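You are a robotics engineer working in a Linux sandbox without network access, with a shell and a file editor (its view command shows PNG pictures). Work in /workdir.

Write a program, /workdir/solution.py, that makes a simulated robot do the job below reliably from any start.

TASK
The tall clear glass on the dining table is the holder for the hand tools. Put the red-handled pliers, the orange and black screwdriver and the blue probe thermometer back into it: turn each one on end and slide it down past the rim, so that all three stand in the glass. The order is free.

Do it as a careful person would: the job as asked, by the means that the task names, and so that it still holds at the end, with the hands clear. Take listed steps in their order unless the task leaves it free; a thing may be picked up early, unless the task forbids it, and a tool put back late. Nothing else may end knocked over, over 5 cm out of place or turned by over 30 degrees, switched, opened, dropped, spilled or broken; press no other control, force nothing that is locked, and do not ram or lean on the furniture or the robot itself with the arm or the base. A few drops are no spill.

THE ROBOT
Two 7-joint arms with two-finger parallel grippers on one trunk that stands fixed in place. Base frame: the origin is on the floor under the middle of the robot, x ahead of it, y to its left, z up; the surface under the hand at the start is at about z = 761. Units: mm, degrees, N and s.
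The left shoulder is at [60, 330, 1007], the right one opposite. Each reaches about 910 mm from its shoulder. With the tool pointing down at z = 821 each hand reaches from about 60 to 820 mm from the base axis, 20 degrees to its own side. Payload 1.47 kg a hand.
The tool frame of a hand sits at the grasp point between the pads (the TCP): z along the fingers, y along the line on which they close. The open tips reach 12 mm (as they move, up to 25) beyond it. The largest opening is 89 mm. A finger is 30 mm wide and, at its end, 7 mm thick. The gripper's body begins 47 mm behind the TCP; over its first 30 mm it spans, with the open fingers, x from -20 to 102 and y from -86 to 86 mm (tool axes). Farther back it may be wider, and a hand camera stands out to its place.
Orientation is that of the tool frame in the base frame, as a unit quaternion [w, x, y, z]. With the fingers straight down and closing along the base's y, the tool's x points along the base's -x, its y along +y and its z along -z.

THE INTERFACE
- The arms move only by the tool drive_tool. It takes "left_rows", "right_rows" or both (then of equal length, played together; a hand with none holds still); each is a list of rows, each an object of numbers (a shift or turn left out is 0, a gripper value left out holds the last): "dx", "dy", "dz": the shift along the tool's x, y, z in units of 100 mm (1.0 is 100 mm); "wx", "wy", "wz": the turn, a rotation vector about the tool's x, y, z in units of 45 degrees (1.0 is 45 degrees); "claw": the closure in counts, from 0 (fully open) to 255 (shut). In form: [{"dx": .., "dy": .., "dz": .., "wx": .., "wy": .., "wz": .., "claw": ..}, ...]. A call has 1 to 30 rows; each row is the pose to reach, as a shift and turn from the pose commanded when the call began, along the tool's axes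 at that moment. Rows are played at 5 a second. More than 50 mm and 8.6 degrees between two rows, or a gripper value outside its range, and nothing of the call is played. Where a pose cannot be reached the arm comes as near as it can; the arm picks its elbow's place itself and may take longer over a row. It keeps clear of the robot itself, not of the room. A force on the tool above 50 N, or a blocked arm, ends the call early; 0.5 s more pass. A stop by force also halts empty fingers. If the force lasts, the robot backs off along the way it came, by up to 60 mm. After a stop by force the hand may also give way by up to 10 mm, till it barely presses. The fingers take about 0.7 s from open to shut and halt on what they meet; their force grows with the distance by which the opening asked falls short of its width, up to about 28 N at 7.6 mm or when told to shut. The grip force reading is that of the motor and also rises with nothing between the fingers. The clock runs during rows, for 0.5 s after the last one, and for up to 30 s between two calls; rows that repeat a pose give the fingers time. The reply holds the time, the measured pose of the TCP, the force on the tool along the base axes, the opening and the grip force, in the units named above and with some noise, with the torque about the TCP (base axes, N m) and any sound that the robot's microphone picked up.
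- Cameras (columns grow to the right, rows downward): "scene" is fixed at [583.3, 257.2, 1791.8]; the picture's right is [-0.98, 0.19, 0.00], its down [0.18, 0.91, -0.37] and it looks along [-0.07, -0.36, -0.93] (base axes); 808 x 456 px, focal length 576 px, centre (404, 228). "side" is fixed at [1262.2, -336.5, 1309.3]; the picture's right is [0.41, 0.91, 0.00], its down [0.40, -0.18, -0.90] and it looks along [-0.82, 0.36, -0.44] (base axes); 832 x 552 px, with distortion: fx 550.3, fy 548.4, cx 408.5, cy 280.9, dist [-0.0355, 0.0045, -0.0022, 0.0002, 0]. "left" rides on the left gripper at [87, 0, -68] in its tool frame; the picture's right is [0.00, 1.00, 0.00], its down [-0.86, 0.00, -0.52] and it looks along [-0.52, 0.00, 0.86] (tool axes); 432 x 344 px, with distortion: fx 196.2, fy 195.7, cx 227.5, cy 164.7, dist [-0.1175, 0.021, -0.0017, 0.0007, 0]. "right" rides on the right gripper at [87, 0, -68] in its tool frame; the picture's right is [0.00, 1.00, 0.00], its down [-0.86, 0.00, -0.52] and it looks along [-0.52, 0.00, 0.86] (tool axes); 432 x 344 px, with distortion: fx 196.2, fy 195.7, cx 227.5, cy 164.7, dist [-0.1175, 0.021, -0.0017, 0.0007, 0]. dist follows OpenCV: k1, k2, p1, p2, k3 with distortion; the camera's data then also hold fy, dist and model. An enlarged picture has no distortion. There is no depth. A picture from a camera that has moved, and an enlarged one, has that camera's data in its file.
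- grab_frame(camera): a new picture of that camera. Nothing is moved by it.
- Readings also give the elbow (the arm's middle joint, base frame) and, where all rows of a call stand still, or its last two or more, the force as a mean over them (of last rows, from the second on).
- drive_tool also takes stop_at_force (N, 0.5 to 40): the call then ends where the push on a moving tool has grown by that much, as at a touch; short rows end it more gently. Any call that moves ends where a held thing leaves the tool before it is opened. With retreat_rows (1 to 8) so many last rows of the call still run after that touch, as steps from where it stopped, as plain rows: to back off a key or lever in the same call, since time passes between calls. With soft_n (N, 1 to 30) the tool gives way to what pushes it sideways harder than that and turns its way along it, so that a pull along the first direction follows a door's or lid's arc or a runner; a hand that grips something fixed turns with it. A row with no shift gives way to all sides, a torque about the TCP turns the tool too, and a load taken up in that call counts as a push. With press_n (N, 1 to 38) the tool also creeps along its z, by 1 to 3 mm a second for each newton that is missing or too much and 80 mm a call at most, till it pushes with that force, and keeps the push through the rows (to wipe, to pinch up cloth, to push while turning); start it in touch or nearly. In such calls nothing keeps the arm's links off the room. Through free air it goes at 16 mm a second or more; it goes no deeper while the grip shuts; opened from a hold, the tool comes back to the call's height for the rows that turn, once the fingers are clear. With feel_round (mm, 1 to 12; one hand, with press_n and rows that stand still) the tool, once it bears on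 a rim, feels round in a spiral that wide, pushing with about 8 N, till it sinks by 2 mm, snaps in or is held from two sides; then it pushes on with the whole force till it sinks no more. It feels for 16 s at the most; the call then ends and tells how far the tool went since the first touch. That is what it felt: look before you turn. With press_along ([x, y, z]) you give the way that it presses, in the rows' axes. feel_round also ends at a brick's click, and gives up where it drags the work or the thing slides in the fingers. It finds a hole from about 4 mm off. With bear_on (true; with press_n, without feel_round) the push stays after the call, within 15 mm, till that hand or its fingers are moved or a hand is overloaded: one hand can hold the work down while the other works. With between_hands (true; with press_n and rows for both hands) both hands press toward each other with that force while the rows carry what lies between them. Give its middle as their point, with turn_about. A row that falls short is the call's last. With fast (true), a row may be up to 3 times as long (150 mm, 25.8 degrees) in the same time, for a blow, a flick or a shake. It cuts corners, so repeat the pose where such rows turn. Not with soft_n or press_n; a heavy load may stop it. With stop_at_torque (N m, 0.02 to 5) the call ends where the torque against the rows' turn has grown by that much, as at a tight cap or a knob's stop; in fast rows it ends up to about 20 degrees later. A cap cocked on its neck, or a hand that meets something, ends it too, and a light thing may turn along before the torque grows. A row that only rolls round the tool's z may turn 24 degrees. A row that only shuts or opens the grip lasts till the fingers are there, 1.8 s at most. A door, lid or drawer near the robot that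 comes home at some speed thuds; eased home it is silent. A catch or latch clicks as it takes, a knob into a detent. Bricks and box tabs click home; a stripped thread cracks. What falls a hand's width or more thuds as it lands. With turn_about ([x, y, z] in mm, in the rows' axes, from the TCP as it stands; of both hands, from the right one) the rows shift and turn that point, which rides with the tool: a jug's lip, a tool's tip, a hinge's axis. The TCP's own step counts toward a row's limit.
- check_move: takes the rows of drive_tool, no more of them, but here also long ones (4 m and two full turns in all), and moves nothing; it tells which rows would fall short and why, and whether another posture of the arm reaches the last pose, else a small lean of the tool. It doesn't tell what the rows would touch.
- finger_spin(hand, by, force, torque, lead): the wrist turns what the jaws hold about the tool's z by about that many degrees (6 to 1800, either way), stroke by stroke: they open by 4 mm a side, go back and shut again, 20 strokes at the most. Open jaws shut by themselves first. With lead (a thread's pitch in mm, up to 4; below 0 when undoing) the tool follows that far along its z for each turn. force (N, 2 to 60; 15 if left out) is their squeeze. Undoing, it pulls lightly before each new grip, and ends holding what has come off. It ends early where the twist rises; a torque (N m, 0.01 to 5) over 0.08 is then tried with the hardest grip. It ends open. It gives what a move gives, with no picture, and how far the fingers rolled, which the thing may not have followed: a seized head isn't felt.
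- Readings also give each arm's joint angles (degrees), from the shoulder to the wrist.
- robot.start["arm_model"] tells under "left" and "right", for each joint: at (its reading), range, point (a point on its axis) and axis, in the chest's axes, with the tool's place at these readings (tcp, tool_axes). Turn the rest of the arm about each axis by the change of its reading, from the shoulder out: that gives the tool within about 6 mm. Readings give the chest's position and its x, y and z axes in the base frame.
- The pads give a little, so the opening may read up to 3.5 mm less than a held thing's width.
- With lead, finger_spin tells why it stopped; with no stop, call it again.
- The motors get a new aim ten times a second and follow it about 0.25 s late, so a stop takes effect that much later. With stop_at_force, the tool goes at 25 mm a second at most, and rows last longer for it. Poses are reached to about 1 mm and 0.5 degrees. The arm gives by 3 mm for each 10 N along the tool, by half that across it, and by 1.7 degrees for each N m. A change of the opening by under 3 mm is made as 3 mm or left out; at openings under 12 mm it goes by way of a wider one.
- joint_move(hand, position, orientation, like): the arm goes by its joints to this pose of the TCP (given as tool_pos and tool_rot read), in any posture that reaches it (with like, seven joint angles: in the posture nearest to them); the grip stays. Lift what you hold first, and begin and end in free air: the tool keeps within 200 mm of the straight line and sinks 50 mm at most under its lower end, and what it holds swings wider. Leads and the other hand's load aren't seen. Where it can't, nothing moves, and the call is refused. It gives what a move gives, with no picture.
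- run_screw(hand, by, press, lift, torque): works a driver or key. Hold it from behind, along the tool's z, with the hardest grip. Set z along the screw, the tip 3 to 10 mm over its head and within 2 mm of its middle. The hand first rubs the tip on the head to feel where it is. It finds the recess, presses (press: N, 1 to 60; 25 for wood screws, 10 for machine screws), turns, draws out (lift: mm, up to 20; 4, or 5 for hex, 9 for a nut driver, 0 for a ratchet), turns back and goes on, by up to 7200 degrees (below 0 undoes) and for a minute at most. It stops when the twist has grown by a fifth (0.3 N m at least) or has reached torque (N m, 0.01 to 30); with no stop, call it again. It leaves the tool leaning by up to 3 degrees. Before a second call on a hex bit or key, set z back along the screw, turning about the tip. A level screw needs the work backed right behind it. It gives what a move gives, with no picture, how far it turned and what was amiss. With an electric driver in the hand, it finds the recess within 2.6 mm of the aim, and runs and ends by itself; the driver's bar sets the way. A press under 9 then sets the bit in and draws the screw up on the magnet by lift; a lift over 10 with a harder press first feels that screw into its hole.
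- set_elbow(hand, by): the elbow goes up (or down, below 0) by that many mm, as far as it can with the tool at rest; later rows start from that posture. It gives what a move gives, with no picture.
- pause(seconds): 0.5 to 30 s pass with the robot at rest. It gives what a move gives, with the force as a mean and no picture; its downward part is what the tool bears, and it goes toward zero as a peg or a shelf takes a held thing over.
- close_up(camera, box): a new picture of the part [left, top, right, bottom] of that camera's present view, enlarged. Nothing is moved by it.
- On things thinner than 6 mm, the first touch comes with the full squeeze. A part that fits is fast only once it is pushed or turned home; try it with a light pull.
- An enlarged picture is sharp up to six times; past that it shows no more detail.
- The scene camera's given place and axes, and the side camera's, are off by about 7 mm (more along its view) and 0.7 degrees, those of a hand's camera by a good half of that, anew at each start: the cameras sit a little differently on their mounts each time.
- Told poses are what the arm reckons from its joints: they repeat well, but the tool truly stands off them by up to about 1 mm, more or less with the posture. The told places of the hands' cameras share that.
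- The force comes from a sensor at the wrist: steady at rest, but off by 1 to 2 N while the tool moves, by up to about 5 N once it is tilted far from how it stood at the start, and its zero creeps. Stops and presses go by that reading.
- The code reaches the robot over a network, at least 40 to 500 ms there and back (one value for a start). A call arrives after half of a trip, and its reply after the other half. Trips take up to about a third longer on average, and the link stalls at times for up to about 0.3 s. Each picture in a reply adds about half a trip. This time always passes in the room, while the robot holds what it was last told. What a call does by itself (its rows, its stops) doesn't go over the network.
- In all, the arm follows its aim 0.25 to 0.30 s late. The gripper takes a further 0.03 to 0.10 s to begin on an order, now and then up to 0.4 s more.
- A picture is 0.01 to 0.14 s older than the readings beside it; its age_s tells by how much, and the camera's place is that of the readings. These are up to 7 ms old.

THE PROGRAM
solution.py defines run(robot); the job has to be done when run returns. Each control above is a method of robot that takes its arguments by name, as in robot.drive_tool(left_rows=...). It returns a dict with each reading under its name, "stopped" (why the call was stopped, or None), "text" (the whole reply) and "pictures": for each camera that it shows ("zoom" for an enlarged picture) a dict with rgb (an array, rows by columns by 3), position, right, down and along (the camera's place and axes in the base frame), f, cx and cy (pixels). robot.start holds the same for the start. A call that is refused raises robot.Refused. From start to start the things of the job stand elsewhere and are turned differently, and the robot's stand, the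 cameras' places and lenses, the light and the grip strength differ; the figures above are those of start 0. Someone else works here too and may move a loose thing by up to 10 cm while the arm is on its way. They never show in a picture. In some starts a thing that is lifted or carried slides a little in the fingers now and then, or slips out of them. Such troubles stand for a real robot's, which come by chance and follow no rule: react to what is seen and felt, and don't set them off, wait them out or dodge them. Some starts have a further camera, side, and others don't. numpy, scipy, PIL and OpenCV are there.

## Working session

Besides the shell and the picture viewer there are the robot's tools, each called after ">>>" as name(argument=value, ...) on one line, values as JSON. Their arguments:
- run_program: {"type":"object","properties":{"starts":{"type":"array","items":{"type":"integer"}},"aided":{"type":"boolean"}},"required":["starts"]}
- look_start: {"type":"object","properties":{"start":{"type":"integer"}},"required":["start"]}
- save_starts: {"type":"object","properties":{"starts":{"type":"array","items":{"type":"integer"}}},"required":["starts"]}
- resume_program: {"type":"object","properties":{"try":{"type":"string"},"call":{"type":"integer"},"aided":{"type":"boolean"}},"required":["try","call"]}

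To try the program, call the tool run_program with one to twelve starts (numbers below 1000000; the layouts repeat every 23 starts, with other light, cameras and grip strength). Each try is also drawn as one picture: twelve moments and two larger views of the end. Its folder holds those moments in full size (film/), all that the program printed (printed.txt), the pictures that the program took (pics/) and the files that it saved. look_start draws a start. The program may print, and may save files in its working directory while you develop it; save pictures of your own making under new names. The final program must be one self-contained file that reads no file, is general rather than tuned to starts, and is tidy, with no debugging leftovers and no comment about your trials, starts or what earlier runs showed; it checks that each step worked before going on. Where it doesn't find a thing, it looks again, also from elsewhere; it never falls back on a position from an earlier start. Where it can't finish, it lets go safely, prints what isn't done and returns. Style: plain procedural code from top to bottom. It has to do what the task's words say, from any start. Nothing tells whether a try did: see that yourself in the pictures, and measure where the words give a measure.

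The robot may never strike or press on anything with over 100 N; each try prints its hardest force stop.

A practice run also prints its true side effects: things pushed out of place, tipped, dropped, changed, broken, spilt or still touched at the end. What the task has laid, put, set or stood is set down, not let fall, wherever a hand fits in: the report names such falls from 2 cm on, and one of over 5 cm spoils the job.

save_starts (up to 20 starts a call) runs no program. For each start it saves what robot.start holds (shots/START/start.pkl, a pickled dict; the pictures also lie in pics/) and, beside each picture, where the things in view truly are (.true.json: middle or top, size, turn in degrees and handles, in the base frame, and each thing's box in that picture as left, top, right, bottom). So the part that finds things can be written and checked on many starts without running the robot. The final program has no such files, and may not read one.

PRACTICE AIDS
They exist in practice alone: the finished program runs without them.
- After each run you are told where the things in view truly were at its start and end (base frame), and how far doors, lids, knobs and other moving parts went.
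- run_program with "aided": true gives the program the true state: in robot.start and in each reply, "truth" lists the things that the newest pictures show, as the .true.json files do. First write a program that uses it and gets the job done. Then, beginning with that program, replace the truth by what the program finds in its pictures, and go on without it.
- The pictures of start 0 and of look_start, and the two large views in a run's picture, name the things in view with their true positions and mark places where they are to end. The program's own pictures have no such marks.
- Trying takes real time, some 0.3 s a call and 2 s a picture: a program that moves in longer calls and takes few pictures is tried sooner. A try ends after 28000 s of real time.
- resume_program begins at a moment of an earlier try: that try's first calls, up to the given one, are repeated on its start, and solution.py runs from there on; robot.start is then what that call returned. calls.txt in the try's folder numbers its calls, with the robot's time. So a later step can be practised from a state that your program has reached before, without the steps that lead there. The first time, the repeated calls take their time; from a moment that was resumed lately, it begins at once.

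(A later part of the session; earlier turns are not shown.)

```bash
cd /workdir; cat dev/p3_move.py dev/p4_cam.py dev/p5_table.py
```

```text
# ---------------------------------------------------------------- moving

def pose_of(job, hand):
    w, x, y, z = job["now"][hand + "_tool_rot"]
    pose = np.eye(4)
    pose[:3, :3] = Rotation.from_quat([x, y, z, w]).as_matrix()
    pose[:3, 3] = job["now"][hand + "_tool_pos"]
    return pose


def joints_of(job, hand):
    return np.array(job["now"][hand + "_joint angles"])


def opening_of(job, hand):
    return job["now"][hand + "_width"]


def call(job, control, **arguments):
    """Use a control of the robot and keep its readings; None if it is refused."""
    robot = job["robot"]
    try:
        reply = getattr(robot, control)(**arguments)
    except robot.Refused as refusal:
        print(f"{control} was refused: {refusal}")
        return None
    job["now"].update(reply)
    if reply.get("stopped"): print("   STOPPED", control, reply["stopped"])  # DBG
    for key in reply:  # DBG
        if "sound" in key or "hear" in key: print("   SOUND", key, reply[key])  # DBG
    return reply


def rows_through(origin, poses, mm, degrees):
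    """Rows for drive_tool that lead from the origin through the poses, in steps of at most this size."""
    rows, last = [], origin
    for pose in poses:
        distance, angle = apart(last, pose)
        count = int(np.ceil(max(distance / mm, angle / degrees, 1)))
        turn = Rotation.from_matrix(last[:3, :3].T @ pose[:3, :3]).as_rotvec(degrees=True)
        for k in np.arange(1, count + 1) / count:
            rows.append(shifted(last @ step(turn=k * turn), k * (pose - last)[:3, 3]))
        last = pose
    return rows


def as_rows(origin, poses):
    rows = []
    for pose in np.linalg.inv(origin) @ np.array(poses):
        values = [*(pose[:3, 3] / 100), *(Rotation.from_matrix(pose[:3, :3]).as_rotvec(degrees=True) / 45)]
        rows.append({key: float(value) for key, value in zip(("dx", "dy", "dz", "wx", "wy", "wz"), values)})
    return rows


def glide(job, hand, *poses, mm=20.0, degrees=5.0, **options):
    """Move the hand on straight lines through the poses; True if it got to the last without being stopped."""
    path = rows_through(pose_of(job, hand), poses, mm, degrees)
    for first in range(0, len(path), 30):
        rows = as_rows(pose_of(job, hand), path[first:first + 30])
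        reply = call(job, "drive_tool", **{hand + "_rows": rows}, **options)
        if reply is None or reply["stopped"]:
            return False
    distance, angle = apart(pose_of(job, hand), poses[-1])
    if not (distance < 5 and angle < 3): print("   SHORT", distance, angle, joints_of(job, hand))  # DBG
    return distance < 5 and angle < 3


def can_glide(job, hand, *poses):
    """Whether the arm, as it stands, can follow these poses."""
    origin = pose_of(job, hand)
    rows = as_rows(origin, rows_through(origin, poses, 40, 15))
    reply = call(job, "check_move", **{hand + "_rows": rows[-30:]})
    if reply is not None and "fall short" in reply["text"]: print("   CHECK", reply["text"])  # DBG
    return reply is not None and not any("would fall short" in key for key in reply)


def travel(job, hand, goal):
    """Go to a posture by the joints, round whatever is in the way; True if the arm got there."""
    arm = job["arms"][hand]
    path = find_path(job, hand, goal)
    if path is None:
        print(f"There is no clear way for the {hand} arm.")
        return False
    last = joints_of(job, hand)
    for k in (1, 0):
        before = path[k - 1] if k else last
        if np.linalg.norm(unit(path[k] - before + 1e-6) - unit(path[k + 1] - path[k] + 1e-6)) < 0.01:
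            del path[k]
    for stop in path:
        for joints in np.linspace(last, stop, 2 + int(abs(stop - last).max() / 70))[1:]:
            pose = forward(arm, joints)[0][0]
            x, y, z, w = Rotation.from_matrix(pose[:3, :3]).as_quat()
            reply = call(job, "joint_move", hand=hand, position=pose[:3, 3].tolist(),
                         orientation=[float(w), float(x), float(y), float(z)], like=joints.tolist())
            if reply is None:
                poses = forward(arm, np.linspace(last, joints, 9)[1:])[0]
                if not (can_glide(job, hand, *poses) and glide(job, hand, *poses, mm=30, degrees=8)):
                    return False
                print("   glided; joints off by", joints_of(job, hand) - joints)  # DBG
            elif reply["stopped"]:
                return False
            last = joints
    return True


def set_opening(job, hand, opening):
    """Drive the fingers to this opening (mm); 0 shuts them with their full force."""
    claw = int(np.clip(round(255 * (1 - opening / FULL_OPENING)), 0, 255))
    call(job, "drive_tool", **{hand + "_rows": [{"claw": claw}] * 3})
    return opening_of(job, hand)


# ---------------------------------------------------------------- cameras

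def make_view(camera, picture):
    """A picture with its camera's told pose (x right, y down, z ahead) and lens."""
    return dict(camera=camera, rgb=np.asarray(picture["rgb"], np.uint8),
                told=frame(picture["position"], picture["right"], picture["along"]),
                focal=np.array([picture["f"], picture.get("fy", picture["f"])]), centre=np.array([picture["cx"], picture["cy"]]),
                dist=np.array(picture.get("dist", np.zeros(5)), float))


def eye_of(job, view):
    """Where the camera of a view truly stood."""
    return view["told"] @ job["askew"][view["camera"]]


def project(job, view, points):
    """Pixels (column, row) of points; those behind the camera or far aside land outside the picture."""
    eye = eye_of(job, view)
    local = (np.asarray(points, float)[..., :3] - eye[:3, 3]) @ eye[:3, :3]
    x, y = np.moveaxis(local[..., :2] / np.maximum(local[..., 2:], 1e-3), -1, 0)
    k1, k2, p1, p2, k3 = view["dist"]
    r2 = np.minimum(x * x + y * y, 4)
    radial = 1 + r2 * (k1 + r2 * (k2 + r2 * k3))
    bent = np.stack([x * radial + 2 * p1 * x * y + p2 * (r2 + 2 * x * x),
                     y * radial + p1 * (r2 + 2 * y * y) + 2 * p2 * x * y], -1)
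    return np.clip(bent * view["focal"] + view["centre"] - 0.5, -2e4, 2e4)


def on_level(eye, rays, z):
    """Where a camera's rays meet the level z."""
    rays = rays @ eye[:3, :3].T
    return eye[:3, 3] + rays * ((z - eye[2, 3]) / np.minimum(rays[:, 2], -1e-3))[:, None]


def sample(image, pixels):
    """An image's values at pixels of any shape; nothing outside it."""
    flat = np.float32(pixels).reshape(-1, 2)
    rows = np.pad(flat, ((0, 1024 - len(flat) % 1024), (0, 0))).reshape(-1, 1024, 2)
    values = cv2.remap(image, rows, None, cv2.INTER_LINEAR)
    return values.reshape((-1,) + image.shape[2:])[:len(flat)].reshape(pixels.shape[:-1] + image.shape[2:])


def in_picture(view, pixels):
    height, width = view["rgb"].shape[:2]
    return (pixels[..., 0] > 1) & (pixels[..., 0] < width - 2) & (pixels[..., 1] > 1) & (pixels[..., 1] < height - 2)


def box_round(job, camera, balls):
    """The part of a camera's present view that shows these balls, or None if they are mostly out of its sight."""
    whole = dict(job["first"][camera])
    if camera in HANDS:
        whole["told"] = pose_of(job, camera) @ job["mounts"][camera]
    balls = np.asarray(balls, float)
    pixels = project(job, whole, (balls[:, None, :3] + balls[:, None, 3:] * np.vstack([np.eye(3), -np.eye(3)])).reshape(-1, 3))
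    if in_picture(whole, pixels).mean() < 0.4:
        return None
    return [int(v) for v in (*np.maximum(pixels.min(0), 0), *np.minimum(pixels.max(0) + 1, whole["rgb"].shape[1::-1]))]


def look(job, cameras, balls=None):
    """New views from these cameras; if balls are given, enlarged to them, and only from the cameras that have them in sight."""
    views = []
    for camera in cameras:
        box = None if balls is None else box_round(job, camera, balls)
        reply = call(job, "grab_frame", camera=camera) if balls is None else box and call(job, "close_up", camera=camera, box=box)
        if reply:
            views.append(make_view(camera, reply["pictures"]["zoom" if box else camera]))
            dbg_log(job, views[-1])  # DBG
    return views


def hiding(eye, target, balls):
    """How much these balls are in the way of the sight from an eye to a target and round it."""
    sight, towards = target - eye, balls[:, :3] - eye
    ranges = np.linalg.norm(towards, axis=1)
    off = np.arccos(np.clip(towards @ unit(sight) / ranges, -1, 1)) - np.arcsin(np.minimum(balls[:, 3] / ranges, 1))
    return below(np.maximum(off[ranges < np.linalg.norm(sight) - 60], 0), 0.35).max(initial=0)


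def viewpoints(job, hand, eye, target, rolls, keep_off):
    """(cost, posture) for each roll at which a hand's camera can look from eye at a target, with the hand up high."""
    others, ahead, found = np.vstack([obstacles(job), keep_off]), unit(target - eye), []
    for roll in rolls:
        camera = frame(eye, np.cross(ahead, UP), ahead) @ step(turn=(0, 0, roll)) @ step(turn=(-8, 0, 0))
        pose = camera @ np.linalg.inv(job["mounts"][hand])
        balls = carried(pose, np.vstack([HAND_BALLS, finger_balls(FULL_OPENING)]))
        if over_table(job, balls) < CHAIR_HEIGHT or gap_between(balls, others) < 50:
            continue
        reach = postures(job, hand, [pose], others)
        if reach:
            links = arm_balls(job["arms"][hand], reach[1][0])[1][0, len(HAND_BALLS):]
            cost = reach[0] + 3 * below(gap_between(balls, others), 200) + 5 * hiding(eye, target, np.vstack([links, keep_off]))
            found.append((cost, reach[1][0]))
    return found


def watch(job, hand, target, towards, distance, rolls, keep_off):
    """Take a hand to where its camera sees the target from about this direction and distance; True if it got there."""
    rated = []
    for swing, rise, factor in itertools.product(range(-60, 61, 20), (42, 55, 68), (1.0, 1.25, 1.6)):
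        away = np.cos(np.radians(rise)) * level(towards + np.radians(swing)) + np.sin(np.radians(rise)) * UP
        extra = (swing / 35) ** 2 + ((rise - 42) / 30) ** 2 + 2 * (factor - 1)
        for cost, joints in viewpoints(job, hand, target + factor * distance * away, target, rolls, keep_off):
            rated.append((cost + extra + abs(joints - joints_of(job, hand)).max() / 250, joints))
    if opening_of(job, hand) < FULL_OPENING - 10:
        set_opening(job, hand, FULL_OPENING)
    return any(travel(job, hand, joints) for _, joints in sorted(rated, key=lambda option: option[0])[:4])


def arm_at(job, hand, joints=None):
    """Balls that cover an arm in a posture, or as it stands."""
    return arm_balls(job["arms"][hand], joints_of(job, hand) if joints is None else joints)[1][0]


def side_of(hand):
    return 1 if hand == "left" else -1


# ---------------------------------------------------------------- the table, and the cameras' true places

def level_grid(corner, cell, shape, z):
    """Points of a level grid, indexed along x and y."""
    x, y = np.meshgrid(corner[0] + cell * np.arange(shape[0]), corner[1] + cell * np.arange(shape[1]), indexing="ij")
    return np.stack([x, y, np.full(shape, z)], -1)


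def blur(image, sigma):
    return cv2.GaussianBlur(image, (0, 0), sigma)


def cloth_pattern(job, view):
    """The fine pattern that a view shows, laid on the map of the table, and where on the map the view is sharp."""
    points = level_grid(MAP_CORNER, MAP_CELL, MAP_SHAPE, job["table"])
    pixels = project(job, view, points)
    sight = points - eye_of(job, view)[:3, 3]
    seen = in_picture(view, pixels) & (np.linalg.norm(sight, axis=-1) < 2.2 * abs(sight[..., 2]))
    grey = sample(np.log(np.float32(view["rgb"]).mean(2) + 10), pixels)
    return (blur(grey, 1.0) - blur(grey, 4.0)) * ndimage.minimum_filter(seen, 13)


def tie_points(first, second, reach):
    """Places (x, y) of the same bits of pattern on two maps that are off by up to so many cells."""
    half, ties = 12, []
    for i in range(half + reach, MAP_SHAPE[0] - half - reach, 16):
        for j in range(half + reach, MAP_SHAPE[1] - half - reach, 16):
            patch = first[i - half:i + half + 1, j - half:j + half + 1]
            around = second[i - half - reach:i + half + reach + 1, j - half - reach:j + half + reach + 1]
            if not (patch.all() and around.all()) or patch.std() < 0.015:
                continue
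            match = cv2.matchTemplate(around, patch, cv2.TM_CCOEFF_NORMED)
            a, b = np.unravel_index(match.argmax(), match.shape)
            if match[a, b] < 0.8 or not (0 < a < 2 * reach and 0 < b < 2 * reach):
                continue
            slope = np.gradient(match[a - 1:a + 2, b - 1:b + 2])
            bend = np.array([[np.gradient(s, axis=k, edge_order=2)[1, 1] for k in (0, 1)] for s in slope]) * [[2, 1], [1, 2]]
            if np.linalg.eigvalsh(-bend)[0] > 0.04:
                shift = np.array([a, b]) - reach - np.linalg.solve(bend, [s[1, 1] for s in slope])
                ties.append([(i, j), shift + (i, j)])
    return MAP_CORNER + MAP_CELL * np.reshape(ties, (-1, 2, 2))


def tied_rays(job, views):
    """For each pair of views that share bits of the cloth, the views' numbers and their rays to these bits."""
    patterns, pairs = [cloth_pattern(job, view) for view in views], []
    for pair in itertools.combinations(range(len(views)), 2):
        ties = tie_points(patterns[pair[0]], patterns[pair[1]], 11)
        if len(ties) > 5:
            ties = np.concatenate([ties, np.full((len(ties), 2, 1), job["table"])], -1)
            eyes = [eye_of(job, views[number]) for number in pair]
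            pairs.append([(pair[k], unit(ties[:, k] - eye[:3, 3]) @ eye[:3, :3]) for k, eye in enumerate(eyes)])
    return pairs


def adjust_cameras(job, views):
    """Find how each camera sits on its mount, and the table's height, so that all views show the cloth alike.

    Returns the points of the cloth on which they agree.
    """
    pairs = tied_rays(job, views)
    if not pairs:
        return np.zeros((0, 3))

    def settle(values):
        job["table"] = TABLE_Z + 5 * values[-1]
        moves = values[:-1].reshape(-1, 2, 3)
        for camera, (shift, turn) in zip(CAMERAS, moves):
            size = 0.5 if camera in HANDS else 1.0
            job["askew"][camera] = step(size * shift * (5, 5, 12), size * turn * 0.6)
        eyes = [eye_of(job, view) @ step(0.5 * shift, 0.06 * turn) for view, (shift, turn) in zip(views, moves[len(CAMERAS):])]
        return np.concatenate([[on_level(eyes[number], rays, job["table"]) for number, rays in pair] for pair in pairs], 1)

    def misfit(values, scale):
        gaps = np.diff(settle(values), axis=0)[0, ::2, :2]
        size = (gaps ** 2).sum(1, keepdims=True) + 1e-9
        return np.concatenate([(scale * gaps * np.sqrt(np.log1p(size / scale ** 2) / size)).ravel(), values])

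    values = np.zeros(6 * (len(CAMERAS) + len(views)) + 1)
    for scale in (6.0, 1.0):
        values = optimize.least_squares(misfit, values, args=(scale,), ftol=1e-3).x
    ends = settle(values)
    job["dbg"] = values, np.linalg.norm(ends[0] - ends[1], axis=1)  # DBG
    return ends.mean(0)[np.linalg.norm(ends[0] - ends[1], axis=1) < 1.2]


def depth_within(mask):
    """For each cell of a map, how far it lies within a mask (mm); below zero outside."""
    return (ndimage.distance_transform_edt(mask) - ndimage.distance_transform_edt(~mask)) * MAP_CELL


def cells_of(points):
    cells = np.round((np.array(points)[:, :2] - MAP_CORNER) / MAP_CELL)
    return np.int32(cells.clip(0, np.array(MAP_SHAPE) - 1))


def hull_of(points):
    mask = np.zeros(MAP_SHAPE, np.uint8)
    return depth_within(cv2.fillConvexPoly(mask, cv2.convexHull(cells_of(points)[:, ::-1].copy()), 1) > 0)


def chart_table(job, cloth):
    """From points where the cloth was seen: the table's area, its bare part, and the cloth's colour in each camera."""
    unseen = np.ones(MAP_SHAPE, bool)
    unseen[tuple(cells_of(cloth).T)] = False
    job["area"] = hull_of(cloth)
    job["bare"] = depth_within(depth_within(unseen) < 65)
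    for camera, view in job["first"].items():
        pixels = project(job, view, cloth)
        pixels = pixels[in_picture(view, pixels)]
        if len(pixels) > 20:
            job["white"][camera] = np.median(sample(view["rgb"], pixels), 0)
```

```bash
cd /workdir; cat dev/p6_see.py dev/p7_main.py
```

```text
# ---------------------------------------------------------------- seeing the tools

def ramp(value, low, high):
    return np.clip((value - low) / (high - low), 0, 1)


def colours(job, view):
    """How much each pixel of a view looks red, orange, blue and black."""
    if "colours" not in view:
        balanced = blur(np.float32(view["rgb"] / job["white"][view["camera"]]), 0.6)
        hue, strength, value = cv2.split(cv2.cvtColor(balanced, cv2.COLOR_RGB2HSV))
        hue = (hue + 90) % 360 - 90 - 14 * (strength - 0.6)
        vivid = ramp(strength, 0.2, 0.42) * ramp(value, 0.1, 0.2)
        view["colours"] = np.float32(np.dstack([
            vivid * ramp(abs(hue - 1), 10, 6), vivid * ramp(abs(hue - 18.5), 7, 4.5), vivid * ramp(abs(hue - 208), 24, 14),
            ramp(value, 0.62, 0.42) * ramp(strength, 0.35, 0.2)]))
    return view["colours"]


def colour_at(job, view, points, which):
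    """How much points look like their colours (indices, along the last axis but one of the points)."""
    values = sample(colours(job, view), project(job, view, points))
    return values[..., np.arange(len(which)), which]


def outline(balls, axis, eye):
    """Points on the coloured outline of a tool's balls as seen from an eye, with their outward directions and colours."""
    ahead = unit(balls[:, :3] - eye)
    across = unit(np.cross(ahead, axis + 1e-6))
    angles = np.arange(8)[:, None, None] * np.pi / 4
    outward = (np.cos(angles) * across + np.sin(angles) * np.cross(across, ahead)).reshape(-1, 3)
    which = np.tile(np.arange(len(balls)), 8)
    ranges = np.linalg.norm(balls[:, :3] - eye, axis=1)
    points = balls[which, :3] + outward * (balls[:, 3] / np.sqrt(1 - np.minimum(balls[:, 3] / ranges, 0.9) ** 2))[which, None]
    free = balls[which, 4] != STEEL
    for beyond, margin in ((0, -0.3), (3, 1.5)):
        cosines = unit(points + beyond * outward - eye) @ ahead.T
        free &= (ranges * np.sqrt(np.maximum(1 - cosines ** 2, 0)) - balls[:, 3]).min(1) > margin
    return points[free], outward[free], balls[which[free], 4].astype(int)


def edge_offsets(job, view, shape, pose, reach):
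    """A tool's outline in a view, how far outward its colour's edge is seen from each point, and how plainly."""
    points, outward, paint = outline(carried(pose, shape), pose[:3, 0], eye_of(job, view)[:3, 3])
    steps = np.arange(-reach - 4, reach + 4.1, 0.5)
    profile = colour_at(job, view, points + steps[:, None, None] * outward, paint)
    fall = -5 * ndimage.gaussian_filter1d(profile, 2.0, axis=0, order=1)[8:-8]
    fall *= in_picture(view, project(job, view, points + (reach + 3) * outward))
    steps = steps[8:-8, None]
    best = steps[(fall * np.exp(-(steps / reach) ** 2)).argmax(0), 0]
    near = np.maximum(fall, 0) ** 2 * (abs(steps - best) < 2.1) + 1e-9 * (steps == best)
    worth = np.where(paint == BLACK, 0.25, 1)
    plain = ramp((fall * (steps == best)).sum(0), 0.2, 0.6) * worth / max(worth.sum(), 1)
    return points, outward, (near * steps).sum(0) / near.sum(0), plain


def fit_tool(job, views, shape, guess, leeway, pivot=50.0):
    """The pose near a guess that best fits a tool's outline in the views, and the share of outline found in each view.

    leeway tells how far the guess may be off: shifts (mm) and turns (degrees) in the tool's axes, about a pivot on its axis.
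    Besides, each view may show the tool a little shifted or swollen.
    """
    prior = np.concatenate([leeway] + [(1.2, 1.2, 1.2, 0.5)] * len(views)) ** -2.0
    values = np.zeros(len(prior))
    for reach in (12, 12, 8, 8, 5, 4, 3, 3, 0):
        centre = guess @ step((pivot, 0, 0)) @ step(values[:3], values[3:6])
        pose = centre @ step((-pivot, 0, 0))
        if not reach:
            break
        rows, offsets, plain = [], [], []
        for k, view in zip(range(6, len(values), 4), views):
            points, outward, offset, edge = edge_offsets(job, view, shape, shifted(pose, values[k:k + 3]), reach)
            block = np.zeros((len(points), len(values)))
            block[:, :3] = outward @ guess[:3, :3]
            block[:, 3:6] = np.radians(np.cross(points - centre[:3, 3], outward)) @ centre[:3, :3]
            block[:, k:k + 3], block[:, k + 3] = outward, 1
            rows.append(block), offsets.append(offset - values[k + 3]), plain.append(edge)
        table, wanted, change = np.vstack(rows), np.concatenate(offsets), np.zeros(len(values))
        for scale in (reach, reach / 2, reach / 3, reach / 4):
            weights = 25 * np.concatenate(plain) / (1 + ((wanted - table @ change) / max(scale, 1.2)) ** 2) ** 2
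            change = np.linalg.solve(table.T @ (weights[:, None] * table) + np.diag(prior),
                                     table.T @ (weights * wanted) - prior * values)
        values += change
    return pose, np.array([edge[abs(offset) < 1.5].sum() for offset, edge in zip(offsets, plain)])


def likeness(job, views, shape, poses):
    """For each pose: how much more the views show a tool's colours just within its outline than just without."""
    points, outward, paint = outline(shape, np.array([1.0, 0, 0]), np.array([50, 0, -1000.0]))
    keep = slice(None, None, 1 + len(points) // 24)
    inner, outer = (carried(poses, (points + k * outward)[keep]) for k in (-5, 7))
    return sum((colour_at(job, view, inner, paint[keep]) - 0.6 * colour_at(job, view, outer, paint[keep])).mean(-1) for view in views)


def end_marks(job, views, name, pose):
    """How plainly the views show a steel shaft at a tool's front end and, on the thermometer, the button at its rear."""
    along, across = np.meshgrid(np.linspace(112, TOOLS[name]["length"] - 10, 40), np.arange(-8, 8.1, 0.5))
    shaft = carried(pose, np.stack([along, across, 0 * along], -1).reshape(-1, 3)).reshape(along.shape + (3,))
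    marks = 0.0
    for view in views:
        pixels = project(job, view, shaft)
        seen = in_picture(view, pixels).all(0)
        if seen.sum() > 15:
            profile = np.median(np.log(sample(view["rgb"], pixels[:, seen]).mean(-1) + 10), 1)
            marks += min(np.ptp(profile - ndimage.gaussian_filter1d(profile, 6)), 0.4)
        if name == "thermometer":
            rear, left, right = colour_at(job, view, carried(pose, [(13, 0, -9), (13, 12, -7), (13, -12, -7)]), [BLUE] * 3)
            marks += max(min(left, right) - rear, 0)
    return marks


def likely_lying(job, views, name, shape, middle, radius):
    """The roughly best pose for a tool of this shape on the table, within a radius of a point, or None."""
    anchor = shape[len(shape) // 6]
    count = int(radius / 2) + 1
    places = level_grid(middle[:2] - radius, 4.0, (count, count), job["table"] + TOOLS[name]["height"]).reshape(-1, 3)
    places = places[map_value(job["area"], places) > -120]
    if not len(places):
        return None
    colour = sum(colour_at(job, view, places[:, None], [int(anchor[4])])[:, 0] for view in views)
    places = places[np.argsort(-colour)[:min(500, (colour > 0.5 * max(colour.max(), 1)).sum())]]
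    if not len(places):
        return None
    turned = np.array([lying(job, name, 0, 0, yaw) for yaw in np.radians(np.arange(0, 360, 8))])
    poses = np.repeat(turned[None], len(places), 0)
    poses[..., :2, 3] += places[:, None, :2] - carried(turned, [anchor])[:, 0, :2]
    poses = poses.reshape(-1, 4, 4)
    return poses[likeness(job, views, shape, poses).argmax()]


def see_lying(job, views, name):
    """Look for a tool on the table, near where it was last seen or else anywhere, and note it; True if it shows plainly."""
    last = job["tools"].get(name)
    region = (job["middle"], 800) if last is None else (carried(last, [(50, 0, 0)])[0], 180)
    rated = []
    for shape in SHAPES[name]:
        guesses = [] if last is None else [(0.1, lying(job, name, *last[:2, 3], bearing(last[:3, 0])))]
        best = likely_lying(job, views, name, shape, *region)
        if best is not None:
            guesses += [(0, best), (0, lying(job, name, *carried(best, [(101, 0, 0)])[0, :2], bearing(-best[:3, 0])))]
        for bonus, guess in guesses:
            pose, shares = fit_tool(job, views, shape, guess, (20, 20, 1, 2, 1, 20))
            rated.append((shares.sum() + 0.5 * end_marks(job, views, name, pose) + bonus, shares.max(), pose, shape))
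        if rated and max(option[1] for option in rated) > 0.85:
            break
    _, share, pose, shape = max(rated, key=lambda option: option[0], default=(0, 0, None, None))
    job["dbg"] = share  # DBG
    if share > 0.45:
        job["tools"][name], job["shapes"][name] = lying(job, name, *pose[:2, 3], bearing(pose[:3, 0])), shape
    return share > 0.45


def see_standing(job, views, name):
    """Look for a tool in the glass and note it; True if it is seen to stand on the glass's floor."""
    chance = np.random.default_rng(0)
    poses = [job["tools"][name]] if name in job["standing"] else []
    while len(poses) < 1200:
        foot, at_rim = (radius * np.sqrt(chance.random()) * level(chance.uniform(0, 2 * np.pi))[:2] for radius in (24, 26))
        poses.append(standing(job, name, job["heading"] + chance.normal(0, 0.7), foot, (at_rim - foot) / GLASS_DEPTH, 0))
    fits = []
    for shape in SHAPES[name][:3]:
        for k in [0, *np.argsort(-likeness(job, views, shape, np.array(poses)))[:3]]:
            fits.append((*fit_tool(job, views, shape, poses[k], (6, 8, 8, 20, 6, 6)), shape))
    pose, shares, shape = max(fits, key=lambda fit: fit[1].sum())
    tip = tip_of(name, pose) - rim_centre(job) + GLASS_DEPTH * UP
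    job["dbg"] = np.int32(tip), np.int32(100 * shares)  # DBG
    stands = shares.sum() > 0.6 and np.linalg.norm(tip[:2]) < 40 and abs(tip[2]) < 12
    if stands:
        job["tools"][name], job["shapes"][name] = pose, shape
    return stands


def see_held(job, views):
    """Measure how the held tool sits in the fingers, where it can slide and swing; True if it shows plainly."""
    held = job["held"]
    hand, shape = pose_of(job, held["hand"]), SHAPES[held["name"]][0]
    pads = finger_reach(opening_of(job, held["hand"])) - 8
    poses = np.array([hand @ step((x, 0, pads), (0, swing, 0)) @ step((0, 0, z - pads)) @ held["in_hand"]
                      for swing in range(-72, 73, 6) for x in range(-24, 25, 6) for z in (-6, 0, 6, 12)])
    fits = []
    for guess in (hand @ held["in_hand"], poses[likeness(job, views, shape, poses).argmax()]):
        pivot = (np.linalg.inv(guess) @ hand @ [0, 0, pads, 1])[0]
        fits.append(fit_tool(job, views, shape, guess, (10, 1.5, 5, 3, 12, 2), pivot))
    pose, shares = fits[0] if fits[0][1].sum() > fits[1][1].sum() - 0.1 else fits[1]
    job["dbg"] = np.int32(100 * shares)  # DBG
    if shares.max() > 0.45:
        held["in_hand"] = np.linalg.inv(hand) @ pose
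    return shares.max() > 0.45


# ---------------------------------------------------------------- seeing the glass

def glass_tint(job, views, places):
    """For places (x, y): how much greener the views are within a glass that stood there than beside it."""
    total = np.zeros(len(places))
    heights = np.linspace(15, 130, 8)[:, None] * UP + job["table"] * UP
    for view in views:
        red, green, blue = cv2.split(np.log(blur(np.float32(view["rgb"] / job["white"][view["camera"]]), 1.0) + 0.02))
        tint = np.clip(green - 0.6 * red - 0.4 * blue, 0, 0.08) * (green - blue > -0.12) * (green > -0.9)
        feet = np.pad(places, ((0, 0), (0, 1)))
        across = unit(np.cross(feet - eye_of(job, view)[:3, 3], UP))
        middle, left, right = (np.mean([sample(np.float32(tint), project(job, view, (feet + k * across)[:, None] + heights))
                                        for k in sides], (0, 2)) for sides in ((-18, 0, 18), (50,), (-50,)))
        total += middle - np.maximum(left, right)
    return total / 0.08


def edge_field(job, view, point):
    """The direction of the edges at each pixel, as the cosine and sine of twice its angle, fading where they are faint."""
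    per_mm = view["focal"][0] / np.linalg.norm(point - eye_of(job, view)[:3, 3])
    image = blur(np.log(np.float32(view["rgb"]) + 15), max(0.35 * per_mm, 0.7))
    down, right = np.gradient(image, axis=(0, 1))
    xx, yy, xy = (blur((a * b).sum(-1), max(0.7 * per_mm, 0.7)) for a, b in ((right, right), (down, down), (right, down)))
    return np.dstack([xx - yy, 2 * xy]) / (xx + yy + np.median(xx + yy) + 1e-9)[..., None]


def glass_edges(job, view, field, middle, shifts):
    """For shifts (x, y) from a place: how well the rim and the sides of a glass that stood there follow a view's edges."""
    foot = np.array([*middle, job["table"]])
    sight = eye_of(job, view)[:3, 3] - foot
    angles = np.linspace(0, 2 * np.pi, 72, endpoint=False)
    ring = np.stack([level(angle) for angle in angles])
    points, tangents = [foot + GLASS_HEIGHT * UP + (RIM_RADIUS - 1.2) * ring], [np.cross(UP, ring)]
    cosine = (FOOT_RADIUS + (RIM_RADIUS - FOOT_RADIUS) * sight[2] / GLASS_HEIGHT) / np.linalg.norm(sight[:2])
    for side in (1, -1) if cosine < 0.7 else ():
        outward = level(bearing(sight) + side * np.arccos(cosine))
        points.append(foot + np.linspace(FOOT_RADIUS * outward, RIM_RADIUS * outward + GLASS_HEIGHT * UP, 22)[2:-2] - 0.7 * outward)
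        tangents.append(np.tile(unit(points[-1][-1] - points[-1][0]), (18, 1)))
    points, tangents = np.vstack(points), np.vstack(tangents)
    along = unit(project(job, view, points + tangents) - project(job, view, points) + 1e-9)
    wanted = -np.stack([along[:, 0] ** 2 - along[:, 1] ** 2, 2 * along[:, 0] * along[:, 1]], -1)
    seen = sample(field, project(job, view, points + np.pad(shifts, ((0, 0), (0, 1)))[:, None]))
    return (seen * wanted).sum(-1).mean(-1)


def fit_glass(job, views, guess, radius):
    """The place within a radius of a guess where the glass's edges fit the views best, and how well in each view."""
    fields = [edge_field(job, view, np.array([*guess, job["table"] + GLASS_HEIGHT])) for view in views]
    for cell, span in ((1.5, radius), (0.4, 2.0)):
        count = int(2 * span / cell) + 1
        shifts = level_grid((-span, -span), cell, (count, count), 0).reshape(-1, 3)[:, :2]
        fits = np.array([glass_edges(job, view, field, guess, shifts).reshape(count, count) for view, field in zip(views, fields)])
        best = ndimage.gaussian_filter(fits.sum(0), 0.8 / cell, mode="nearest").argmax()
        guess = guess + shifts[best]
    return guess, fits.max((1, 2))


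def see_glass(job, views, guess, radius):
    """Look for the glass within a radius of a guess and note its place; True if it shows plainly."""
    place, fits = fit_glass(job, views, guess, radius)
    job["dbg"] = np.int32(100 * fits)  # DBG
    plain = fits.max() > 0.55 or np.sort(fits)[-2:].sum() > (0.62 if radius < 10 else 0.8)
    if plain:
        for name in job["standing"]:
            job["tools"][name] = shifted(job["tools"][name], [*(place - job["glass"]), 0])
        job["glass"] = place
    return plain


# ---------------------------------------------------------------- finding things

def set_up(robot):
    """The state of the job: the robot's newest readings, its arms and cameras, and what is known of the table."""
    start = robot.start
    job = dict(robot=robot, now=dict(start), arms={hand: measure_arm(start, hand) for hand in HANDS},
               table=TABLE_Z, glass=None, heading=0.0, tools={}, shapes={}, standing=[], held=None)
    job["first"] = {camera: make_view(camera, start["pictures"][camera]) for camera in CAMERAS}
    job["askew"] = {camera: np.eye(4) for camera in CAMERAS}
    job["white"] = {camera: np.percentile(view["rgb"], 70, axis=(0, 1)) for camera, view in job["first"].items()}
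    job["mounts"] = {hand: np.linalg.inv(pose_of(job, hand)) @ job["first"][hand]["told"] for hand in HANDS}
    job["middle"] = np.array([600.0, 0.0, TABLE_Z])
    job["area"] = job["bare"] = job["roaming"] = hull_of([(0, -500), (0, 500), (700, -300), (700, 300)])
    dbg_start(job)  # DBG
    return job


def survey(job, stations):
    """Views of the table from both hands at these stations, and from the scene camera."""
    views = []
    for swing, distance, rolls in stations:
        for hand in HANDS:
            towards = bearing(job["middle"]) + np.pi - side_of(hand) * np.radians(swing)
            watch(job, hand, job["middle"], towards, distance, rolls, arm_at(job, other(hand)))
            views += look(job, [hand])
    return views + look(job, ["scene"])


def get_bearings(job):
    """Measure the cameras and the table, and find the glass and the tools; True if the glass was found."""
    views = list(job["first"].values())
    for stations in ((), STATIONS[:2], STATIONS[2:]):
        views += survey(job, stations) if stations else []
        cloth = adjust_cameras(job, views)
        near = cloth[np.linalg.norm(cloth[:, :2], axis=1) < 900]
        if len(near) < 30:
            continue
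        job["middle"] = (np.percentile(near, 5, axis=0) + np.percentile(near, 95, axis=0)) / 2
        chart_table(job, cloth)
        if stations:
            for view in views:
                view.pop("colours", None)
            for name in TOOLS:
                see_lying(job, views, name)
            if find_glass(job, views) and len(job["tools"]) == len(TOOLS):
                break
    if job["glass"] is None:
        return False
    things = [job["glass"]] + [carried(pose, [(90, 0, 0)])[0, :2] for pose in job["tools"].values()]
    near = hull_of(things + [arm["shoulder"][:2] for arm in job["arms"].values()]) + 90
    job["roaming"] = np.maximum(near, np.minimum(job["area"], job["bare"] - 40))
    job["heading"] = choose_heading(job)
    return True


def find_glass(job, views):
    """Look closely at the places where these views show the glass's tint; True if it stands at one of them."""
    places = level_grid(MAP_CORNER, 3 * MAP_CELL, tuple(np.array(MAP_SHAPE) // 3), 0).reshape(-1, 3)[:, :2]
    places = places[map_value(job["area"], places) > -40]
    tint = glass_tint(job, [view for view in views if view["camera"] in HANDS], places)
    for _ in range(3):
        guess = places[tint.argmax()]
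        close = look(job, CAMERAS, [(*guess, job["table"] + 90, 120)])
        if close and see_glass(job, close, guess, 30):
            return True
        tint[np.linalg.norm(places - guess, axis=1) < 50] = -np.inf
    return False


def follow_glass(job, views):
    """Make sure of the glass's place from these views or, if it isn't there, from wider ones; True if it was found."""
    if views and see_glass(job, views, job["glass"], 7):
        return True
    say(job, "glass not at its place", job.get("dbg"))  # DBG
    views = look(job, CAMERAS, [(*(rim_centre(job) - 50 * UP), 200)])
    return bool(views) and see_glass(job, views, job["glass"], 115)


def on_table(job):
    """The tools that lie on the table, as far as is known."""
    return [name for name in job["tools"] if name not in job["standing"]]


def check_glass(job):
    """Look at the glass and note how the tools stand in it; the names of those that are seen to stand there."""
    balls = [(*(rim_centre(job) - 20 * UP), 130)]
    views, place = look(job, CAMERAS, balls), job["glass"]
    if not follow_glass(job, views) and not find_glass(job, survey(job, STATIONS[:2])):
        return []
    if np.linalg.norm(job["glass"] - place) > 10 or not views:
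        views = look(job, CAMERAS, [(*(rim_centre(job) - 20 * UP), 130)])
    seen = []
    for name in TOOLS:
        if name not in on_table(job):
            if views and see_standing(job, views, name):
                seen.append(name)
            say(job, "stands" if name in seen else "NOT STANDING", name, *job["dbg"])  # DBG
    return seen


def take_stock(job):
    """Make sure of where the glass and each tool are, looking from more and more places as long as a tool is missing."""
    for stations in ((), STATIONS[:2], STATIONS[2:]):
        views = survey(job, stations) if stations else look(job, CAMERAS)
        for name in on_table(job):
            if not see_lying(job, views, name) and stations:
                del job["tools"][name]
        seen = check_glass(job)
        job["standing"] += [name for name in seen if name not in job["standing"]]
        missing = [name for name in TOOLS if name not in seen and name not in on_table(job)]
        for name in missing:
            if stations or name not in job["standing"]:
                job["standing"] = [inside for inside in job["standing"] if inside != name]
                job["tools"].pop(name, None)
                see_lying(job, views, name)
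        if all(name in seen or name in on_table(job) for name in TOOLS):
            return


# ---------------------------------------------------------------- taking a tool up and laying it down

def still_held(job):
    """Whether the fingers are still apart by the held tool's width; if not, the tool counts as lost."""
    held = job["held"]
    if held and opening_of(job, held["hand"]) < 12:
        print(f"The {held['name']} slipped out of the fingers.")
        job["held"] = None
        call(job, "pause", seconds=1.0)
        back_off(job, held["hand"])
    return job["held"] is not None


def back_off(job, hand):
    """Lift an empty hand clear of what is under it."""
    rise = np.clip(job["table"] + 260 - pose_of(job, hand)[2, 3], 40, 120)
    for height in (rise, rise / 2):
        goal = shifted(pose_of(job, hand), height * UP)
        if can_glide(job, hand, goal):
            return glide(job, hand, goal, mm=10)
    return False


def go_down_to(job, name, plan):
    """Lower the open fingers round a lying tool, looking again on the way; False if it is no longer where it was."""
    hand, grip, planned = plan["hand"], plan["grip"], job["tools"][name]
    for height, mm in ((42, 5.0), (22, 3.0), (0, 1.5), (None, None)):
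        views, before = look(job, [hand]), job["tools"][name]
        seen = [other_tool for other_tool in on_table(job) if views and see_lying(job, views, other_tool)]
        dbg_lying(job, name, seen, height)  # DBG
        pose = job["tools"][name]
        shift, turn = apart(pose @ grip, (planned if height == 42 else before) @ grip)
        if name not in seen:
            del job["tools"][name]
            return False
        if shift > (15 if height == 42 else 7) or turn > 7 or not reach_for(job, hand, name, pose, grip, obstacles(job, name)):
            return False
        if height is None:
            return True
        if height == 42 and not glide(job, hand, hover_over(pose, grip)):
            return False
        if not glide(job, hand, hover_over(pose, grip, height), mm=mm, stop_at_force=3.0):
            if apart(pose_of(job, hand), pose @ grip)[0] > 5:
                return False
            glide(job, hand, shifted(pose_of(job, hand), 1.5 * UP))


def pick_up(job, name, plan):
    """Take a tool off the table; True if it is in the hand."""
    hand = plan["hand"]
    set_opening(job, hand, plan["opening"])
    if not travel(job, hand, plan["posture"]):
        return False
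    if go_down_to(job, name, plan):
        width = set_opening(job, hand, 0)
        say(job, "shut", width)  # DBG
        if abs(width - TOOLS[name]["width"]) < 7:
            del job["tools"][name]
            job["held"] = dict(name=name, hand=hand, in_hand=np.linalg.inv(plan["grip"]))
            job["shapes"][name] = SHAPES[name][0]
            glide(job, hand, shifted(pose_of(job, hand), hover_over(job["lay"], plan["grip"])[:3, 3]), mm=10)
            return check_hold(job) is not None
        set_opening(job, hand, plan["opening"])
    glide(job, hand, shifted(pose_of(job, hand), max(job["table"] + 100 - pose_of(job, hand)[2, 3], 0) * UP), mm=10)
    return False
```

```bash
cd /workdir; cat dev/proto_main.py; cat dev/base.py; cat dev/truthjob.py; cat dev/logs.py
```

```text
import pickle
def truths(job,label,r=None):
    r=r or job["now"]
    out={t["name"]:t for t in r["truth"] if "size" in t and t["name"][:3]!="kit"}
    if label: print(label, ' | '.join(f"{t['name'][:3]} {np.int32(t['centre'])} y{t['yaw']:.0f} t{t['tilt']} z{int(t['foot_top_z'][0])}" for t in out.values() if t['centre'][2]>790 or label=="rested"))
    return out

def sync(job,skip):
    for t in truths(job,None).values():
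        if NAMES.get(t["name"]) in job["tools"] and NAMES[t["name"]] not in skip: job["tools"][NAMES[t["name"]]]=true_pose(job,t)
        if t["name"]=="pint glass": job["glass"]=np.array(t["centre"][:2])

def run(robot):
    np.set_printoptions(precision=1,suppress=True,linewidth=200)
    job=truth_job(robot.start,robot.start["truth"]);job["robot"]=robot;job["log"]=[]
    set_up_cameras(job,robot.start)
    try: go(job)
    finally:
        for e in job["log"]: e["view"]=dict(e["view"],rgb=cv2.imencode(".png",e["view"]["rgb"])[1])
        pickle.dump(dict(start={k:v for k,v in robot.start.items()},log=job["log"]),open("log.pkl","wb"))

def go(job):
    robot=job["robot"]
    middle=np.mean([p[:3,3]+60*p[:3,0] for p in job["tools"].values()],0);out=bearing(middle);middle=middle+80*level(out)
    job["label"]="survey"
    for swing,rolls,dist in((25,(-30,0,30),600),(70,(60,90,120,-60,-90,-120),520)):
        for hand in HANDS:
            print("survey",hand,watch(job,hand,middle,out+np.pi-side_of(hand)*np.radians(swing),dist,rolls,[idle_balls(job,other(hand))]),pose_of(job,hand)[:3,3])
            look(job,hand)
    look(job,"scene")
    job["label"]="glass"
    for cam in job["first"]: look(job,cam,[(*rim_centre(job)-75*UP,110)]);look(job,cam,[(*rim_centre(job),60)])
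    job["heading"]=choose_heading(job);done=set()
    for name in TOOLS:
      for k in range(4):
        job["label"]="table";look(job,"side");look(job,"scene");sync(job,done)
        plan=choose_plan(job,name)
        if plan is None: print("NO PLAN",name);break
        hand=plan["hand"];grip=plan["grip"];w=TOOLS[name]["width"];arm=job["arms"][hand]
        print(name,hand,plan["lean"],round(plan["cost"],1),plan["rest"] is None)
        keep=[arm_balls(arm,plan["posture"])[1][0],idle_balls(job,hand)]
        if plan["rest"] is None:
            heading=plan["heading"];keep.append(arm_balls(arm,way_in(job,hand,name,grip,heading,STAND_BALLS)[1])[1][0])
        else: keep.append(arm_balls(arm,reach_for(job,hand,name,plan["rest"],grip,obstacles(job,name))[1])[1][0])
        ok=watch(job,other(hand),rim_centre(job)+40*UP-40*level(job["heading"]),job["heading"]+np.pi+side_of(hand)*np.radians(65),480,keep_off=keep)
        print("observer",ok,pose_of(job,other(hand))[:3,3])
        set_opening(job,hand,plan["opening"])
        if not travel(job,hand,plan["posture"]): return
        job["label"]="hover "+name;look(job,hand);sync(job,done);pose=job["tools"][name]
        look(job,other(hand),carried(pose,BALLS[name])+[0,0,0,25]);look(job,"scene",carried(pose,BALLS[name])+[0,0,0,25])
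        down=pose@grip;hover=hover_over(pose,grip);up=unit((hover-down)[:3,3])
        glide(job,hand,hover,shifted(down,up*8))
        glide(job,hand,down,mm=3,stop_at_force=5)
        print("shut",set_opening(job,hand,0),job["now"][hand+"_finger_force"],job["now"][hand+"_force"])
        job["held"]=dict(hand=hand,name=name,in_hand=np.linalg.inv(grip))
        ok=glide(job,hand,hover,mm=10)
        if ok and plan["rest"] is not None:
            rest=plan["rest"]
            f=reach_for(job,hand,name,rest,grip,obstacles(job,name))
            ok=travel(job,hand,f[1])
            if ok:
                job["label"]="rest "+name
                for cam in (*HANDS,"scene"): look(job,cam,carried(pose_of(job,hand)@np.linalg.inv(grip),BALLS[name])+[0,0,0,25])
                glide(job,hand,shifted(rest@grip,UP*8));glide(job,hand,rest@grip,mm=1.5,stop_at_force=3)
                set_opening(job,hand,f[2]);job["held"]=None;job["tools"][name]=rest
                glide(job,hand,hover_over(rest,grip));look(job,hand);truths(job,"rested")
                continue
        if ok:
            cost,q,back=way_in(job,hand,name,grip,heading,np.vstack([STAND_BALLS,glass_balls(job)]))
            ok=travel(job,hand,q)
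        if not ok:
            print("LOST",opening_of(job,hand))
            if opening_of(job,hand)>5: return
            job["held"]=None;call(job,"pause",seconds=1);glide(job,hand,shifted(pose_of(job,hand),UP*40));continue
        S=lambda h:slide(job,name,heading,SEATS[name],back,h)@grip
        for lab in("staged","above"):
            P=pose_of(job,hand)@np.linalg.inv(grip);job["label"]=lab+" "+name
            for cam in (*HANDS,"scene"): look(job,cam,np.vstack([carried(P,BALLS[name])+[0,0,0,20],[(*rim_centre(job),60)]]))
            sync(job,done|{name})
            if lab=="staged":
                print("expect centre",P[:3,3]+P[:3,0]*TOOLS[name]["length"]/2);truths(job,lab)
                glide(job,hand,S(GLASS_DEPTH+OVER_RIM))
        low=8 if name=="pliers" else -4
        ok=glide(job,hand,*[S(h) for h in (142,118,95,62,33,14)],mm=5,stop_at_force=4)
        ok2=ok and glide(job,hand,S(low),mm=1.2,stop_at_force=2.5)
        P=pose_of(job,hand)@np.linalg.inv(grip)
        print("down",ok,ok2,"tip",tip_of(name,P),job["now"][hand+"_force"])
        job["label"]="down "+name;look(job,"side",[(*rim_centre(job)-20*UP,140)]);truths(job,"down")
        set_opening(job,hand,w+12)
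        job["held"]=None;job["tools"][name]=slide(job,name,heading,SEATS[name],back,0);done.add(name)
        glide(job,hand,pose_of(job,hand)@step((0,0,-70)),mm=10)
        glide(job,hand,shifted(pose_of(job,hand),UP*60-40*level(heading)))
        job["label"]="released "+name
        for cam in job["first"]: look(job,cam,[(*rim_centre(job)-20*UP,130)])
        truths(job,"released")
        break
import sys,time,pickle
sys.path.insert(0,'/workdir/dev')
for f in ('p1_arm','p2_plan','p3_move','p4_cam','truthjob','p5_table','p6_see'):
    try: exec(compile(open(f'/workdir/dev/{f}.py').read(),f,'exec'))
    except FileNotFoundError: pass
from logs import load,montage,tag
np.set_printoptions(precision=1,suppress=True,linewidth=200)
RUNS=['007_start1','007_start9']+[f'008_start{s}' for s in (0,2,7,11,14,15,16,22)]
def open_run(run,cal=True):
    d=load(run);job=truth_job(d['start'],d['start']['truth']);set_up_cameras(job,d['start']);job['log']=[]
    if cal: job.update(pickle.load(open(f'/workdir/runs/{run}/cal.pkl','rb')))
    return d,job
def whiten(job):
    job['white']={}
    for c in job['first']:
        f=job['first'][c];px=project(job,f,job['ties']);job['white'][c]=np.median(sample(f['rgb'],px[in_picture(f,px)]),0)
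def truth_of(e): return {NAMES[t['name']]:t for t in e['now']['truth'] if t['name'] in NAMES}
def draw(job,v,name,pose,im=None,col=(0,255,0),S=2):
    if im is None: im=cv2.resize(np.ascontiguousarray(v['rgb'][:,:,::-1]),None,fx=S,fy=S,interpolation=cv2.INTER_CUBIC)
    p,_,_=outline(carried(pose,BALLS[name]),pose[:3,0],eye_of(job,v)[:3,3])
    for u in (project(job,v,p)+.5)*S: cv2.circle(im,(int(u[0]),int(u[1])),2,col,-1)
    return im
def groups(d,prefix):
    out=[]
    for e in d['log']:
        if e['label'].startswith(prefix) and e['view']['camera']!='side':
            if out and out[-1][-1]['now']['time_s']>e['now']['time_s']-3 and out[-1][-1]['label']==e['label']: out[-1].append(e)
            else: out.append([e])
    return out
def chart(job): job['area']=hull_map(job['ties'])+20
NAMES={'pliers':'pliers','cross screwdriver':'screwdriver','probe thermometer':'thermometer'}
def true_pose(job,t):
    name=NAMES[t['name']];y=np.radians(t['yaw']);c=np.array(t['centre'][:2])-level(y)[:2]*TOOLS[name]['length']/2
    if name=='pliers': c=c+7.5*level(y+np.pi/2)[:2]
    return lying(job,name,c[0],c[1],y)
def hull_map(points):
    img=np.zeros(MAP_SHAPE,np.uint8)
    cv2.fillConvexPoly(img,cv2.convexHull(((np.array(points)[:,:2]-MAP_CORNER)/MAP_CELL)[:,::-1].astype(np.int32)),1)
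    return (ndimage.distance_transform_edt(img)-ndimage.distance_transform_edt(1-img))*MAP_CELL
def truth_job(start,things):
    job=dict(now=dict(start),arms={h:measure_arm(start,h) for h in HANDS},table=TABLE_Z,tools={},held=None,glass=None)
    for t in things:
        if t['name'] in NAMES: job['tools'][NAMES[t['name']]]=true_pose(job,t)
        if t['name']=='pint glass': job['glass']=np.array(t['centre'][:2])
    pts=[job['glass']]+[(p[:3,3]+90*p[:3,0])[:2] for p in job['tools'].values()]
    job['area']=hull_map(pts)+70; job['bare']=job['area']
    job['roaming']=hull_map(pts+[a['shoulder'][:2] for a in job['arms'].values()])+90
    return job
import pickle,cv2,numpy as np,sys
def load(run):
    d=pickle.load(open(f'/workdir/runs/{run}/log.pkl','rb'))
    for e in d['log']: e['view']['rgb']=cv2.imdecode(e['view']['rgb'],1)
    return d
def montage(ims,cols,H,out='/workdir/m0.png'):
    ims=[cv2.resize(im,(round(im.shape[1]*H/im.shape[0]),H),interpolation=cv2.INTER_AREA) for im in ims]
    rows=[np.hstack(ims[i:i+cols]) for i in range(0,len(ims),cols)];W=max(r.shape[1] for r in rows)
    cv2.imwrite(out,np.vstack([np.pad(r,((0,0),(0,W-r.shape[1]),(0,0))) for r in rows]))
def tag(rgb,t):
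    im=np.ascontiguousarray(rgb[:,:,::-1]);cv2.putText(im,t,(3,16),0,.55,(0,255,0),2);return im
if __name__=='__main__':
    d=load(sys.argv[1]);keys=sys.argv[4:]
    montage([tag(e['view']['rgb'],f"{i} {e['label']} {e['view']['camera']}") for i,e in enumerate(d['log']) if any(k in f"{e['label']} {e['view']['camera']}" or k==str(i) for k in keys)],int(sys.argv[2]),int(sys.argv[3]))
```

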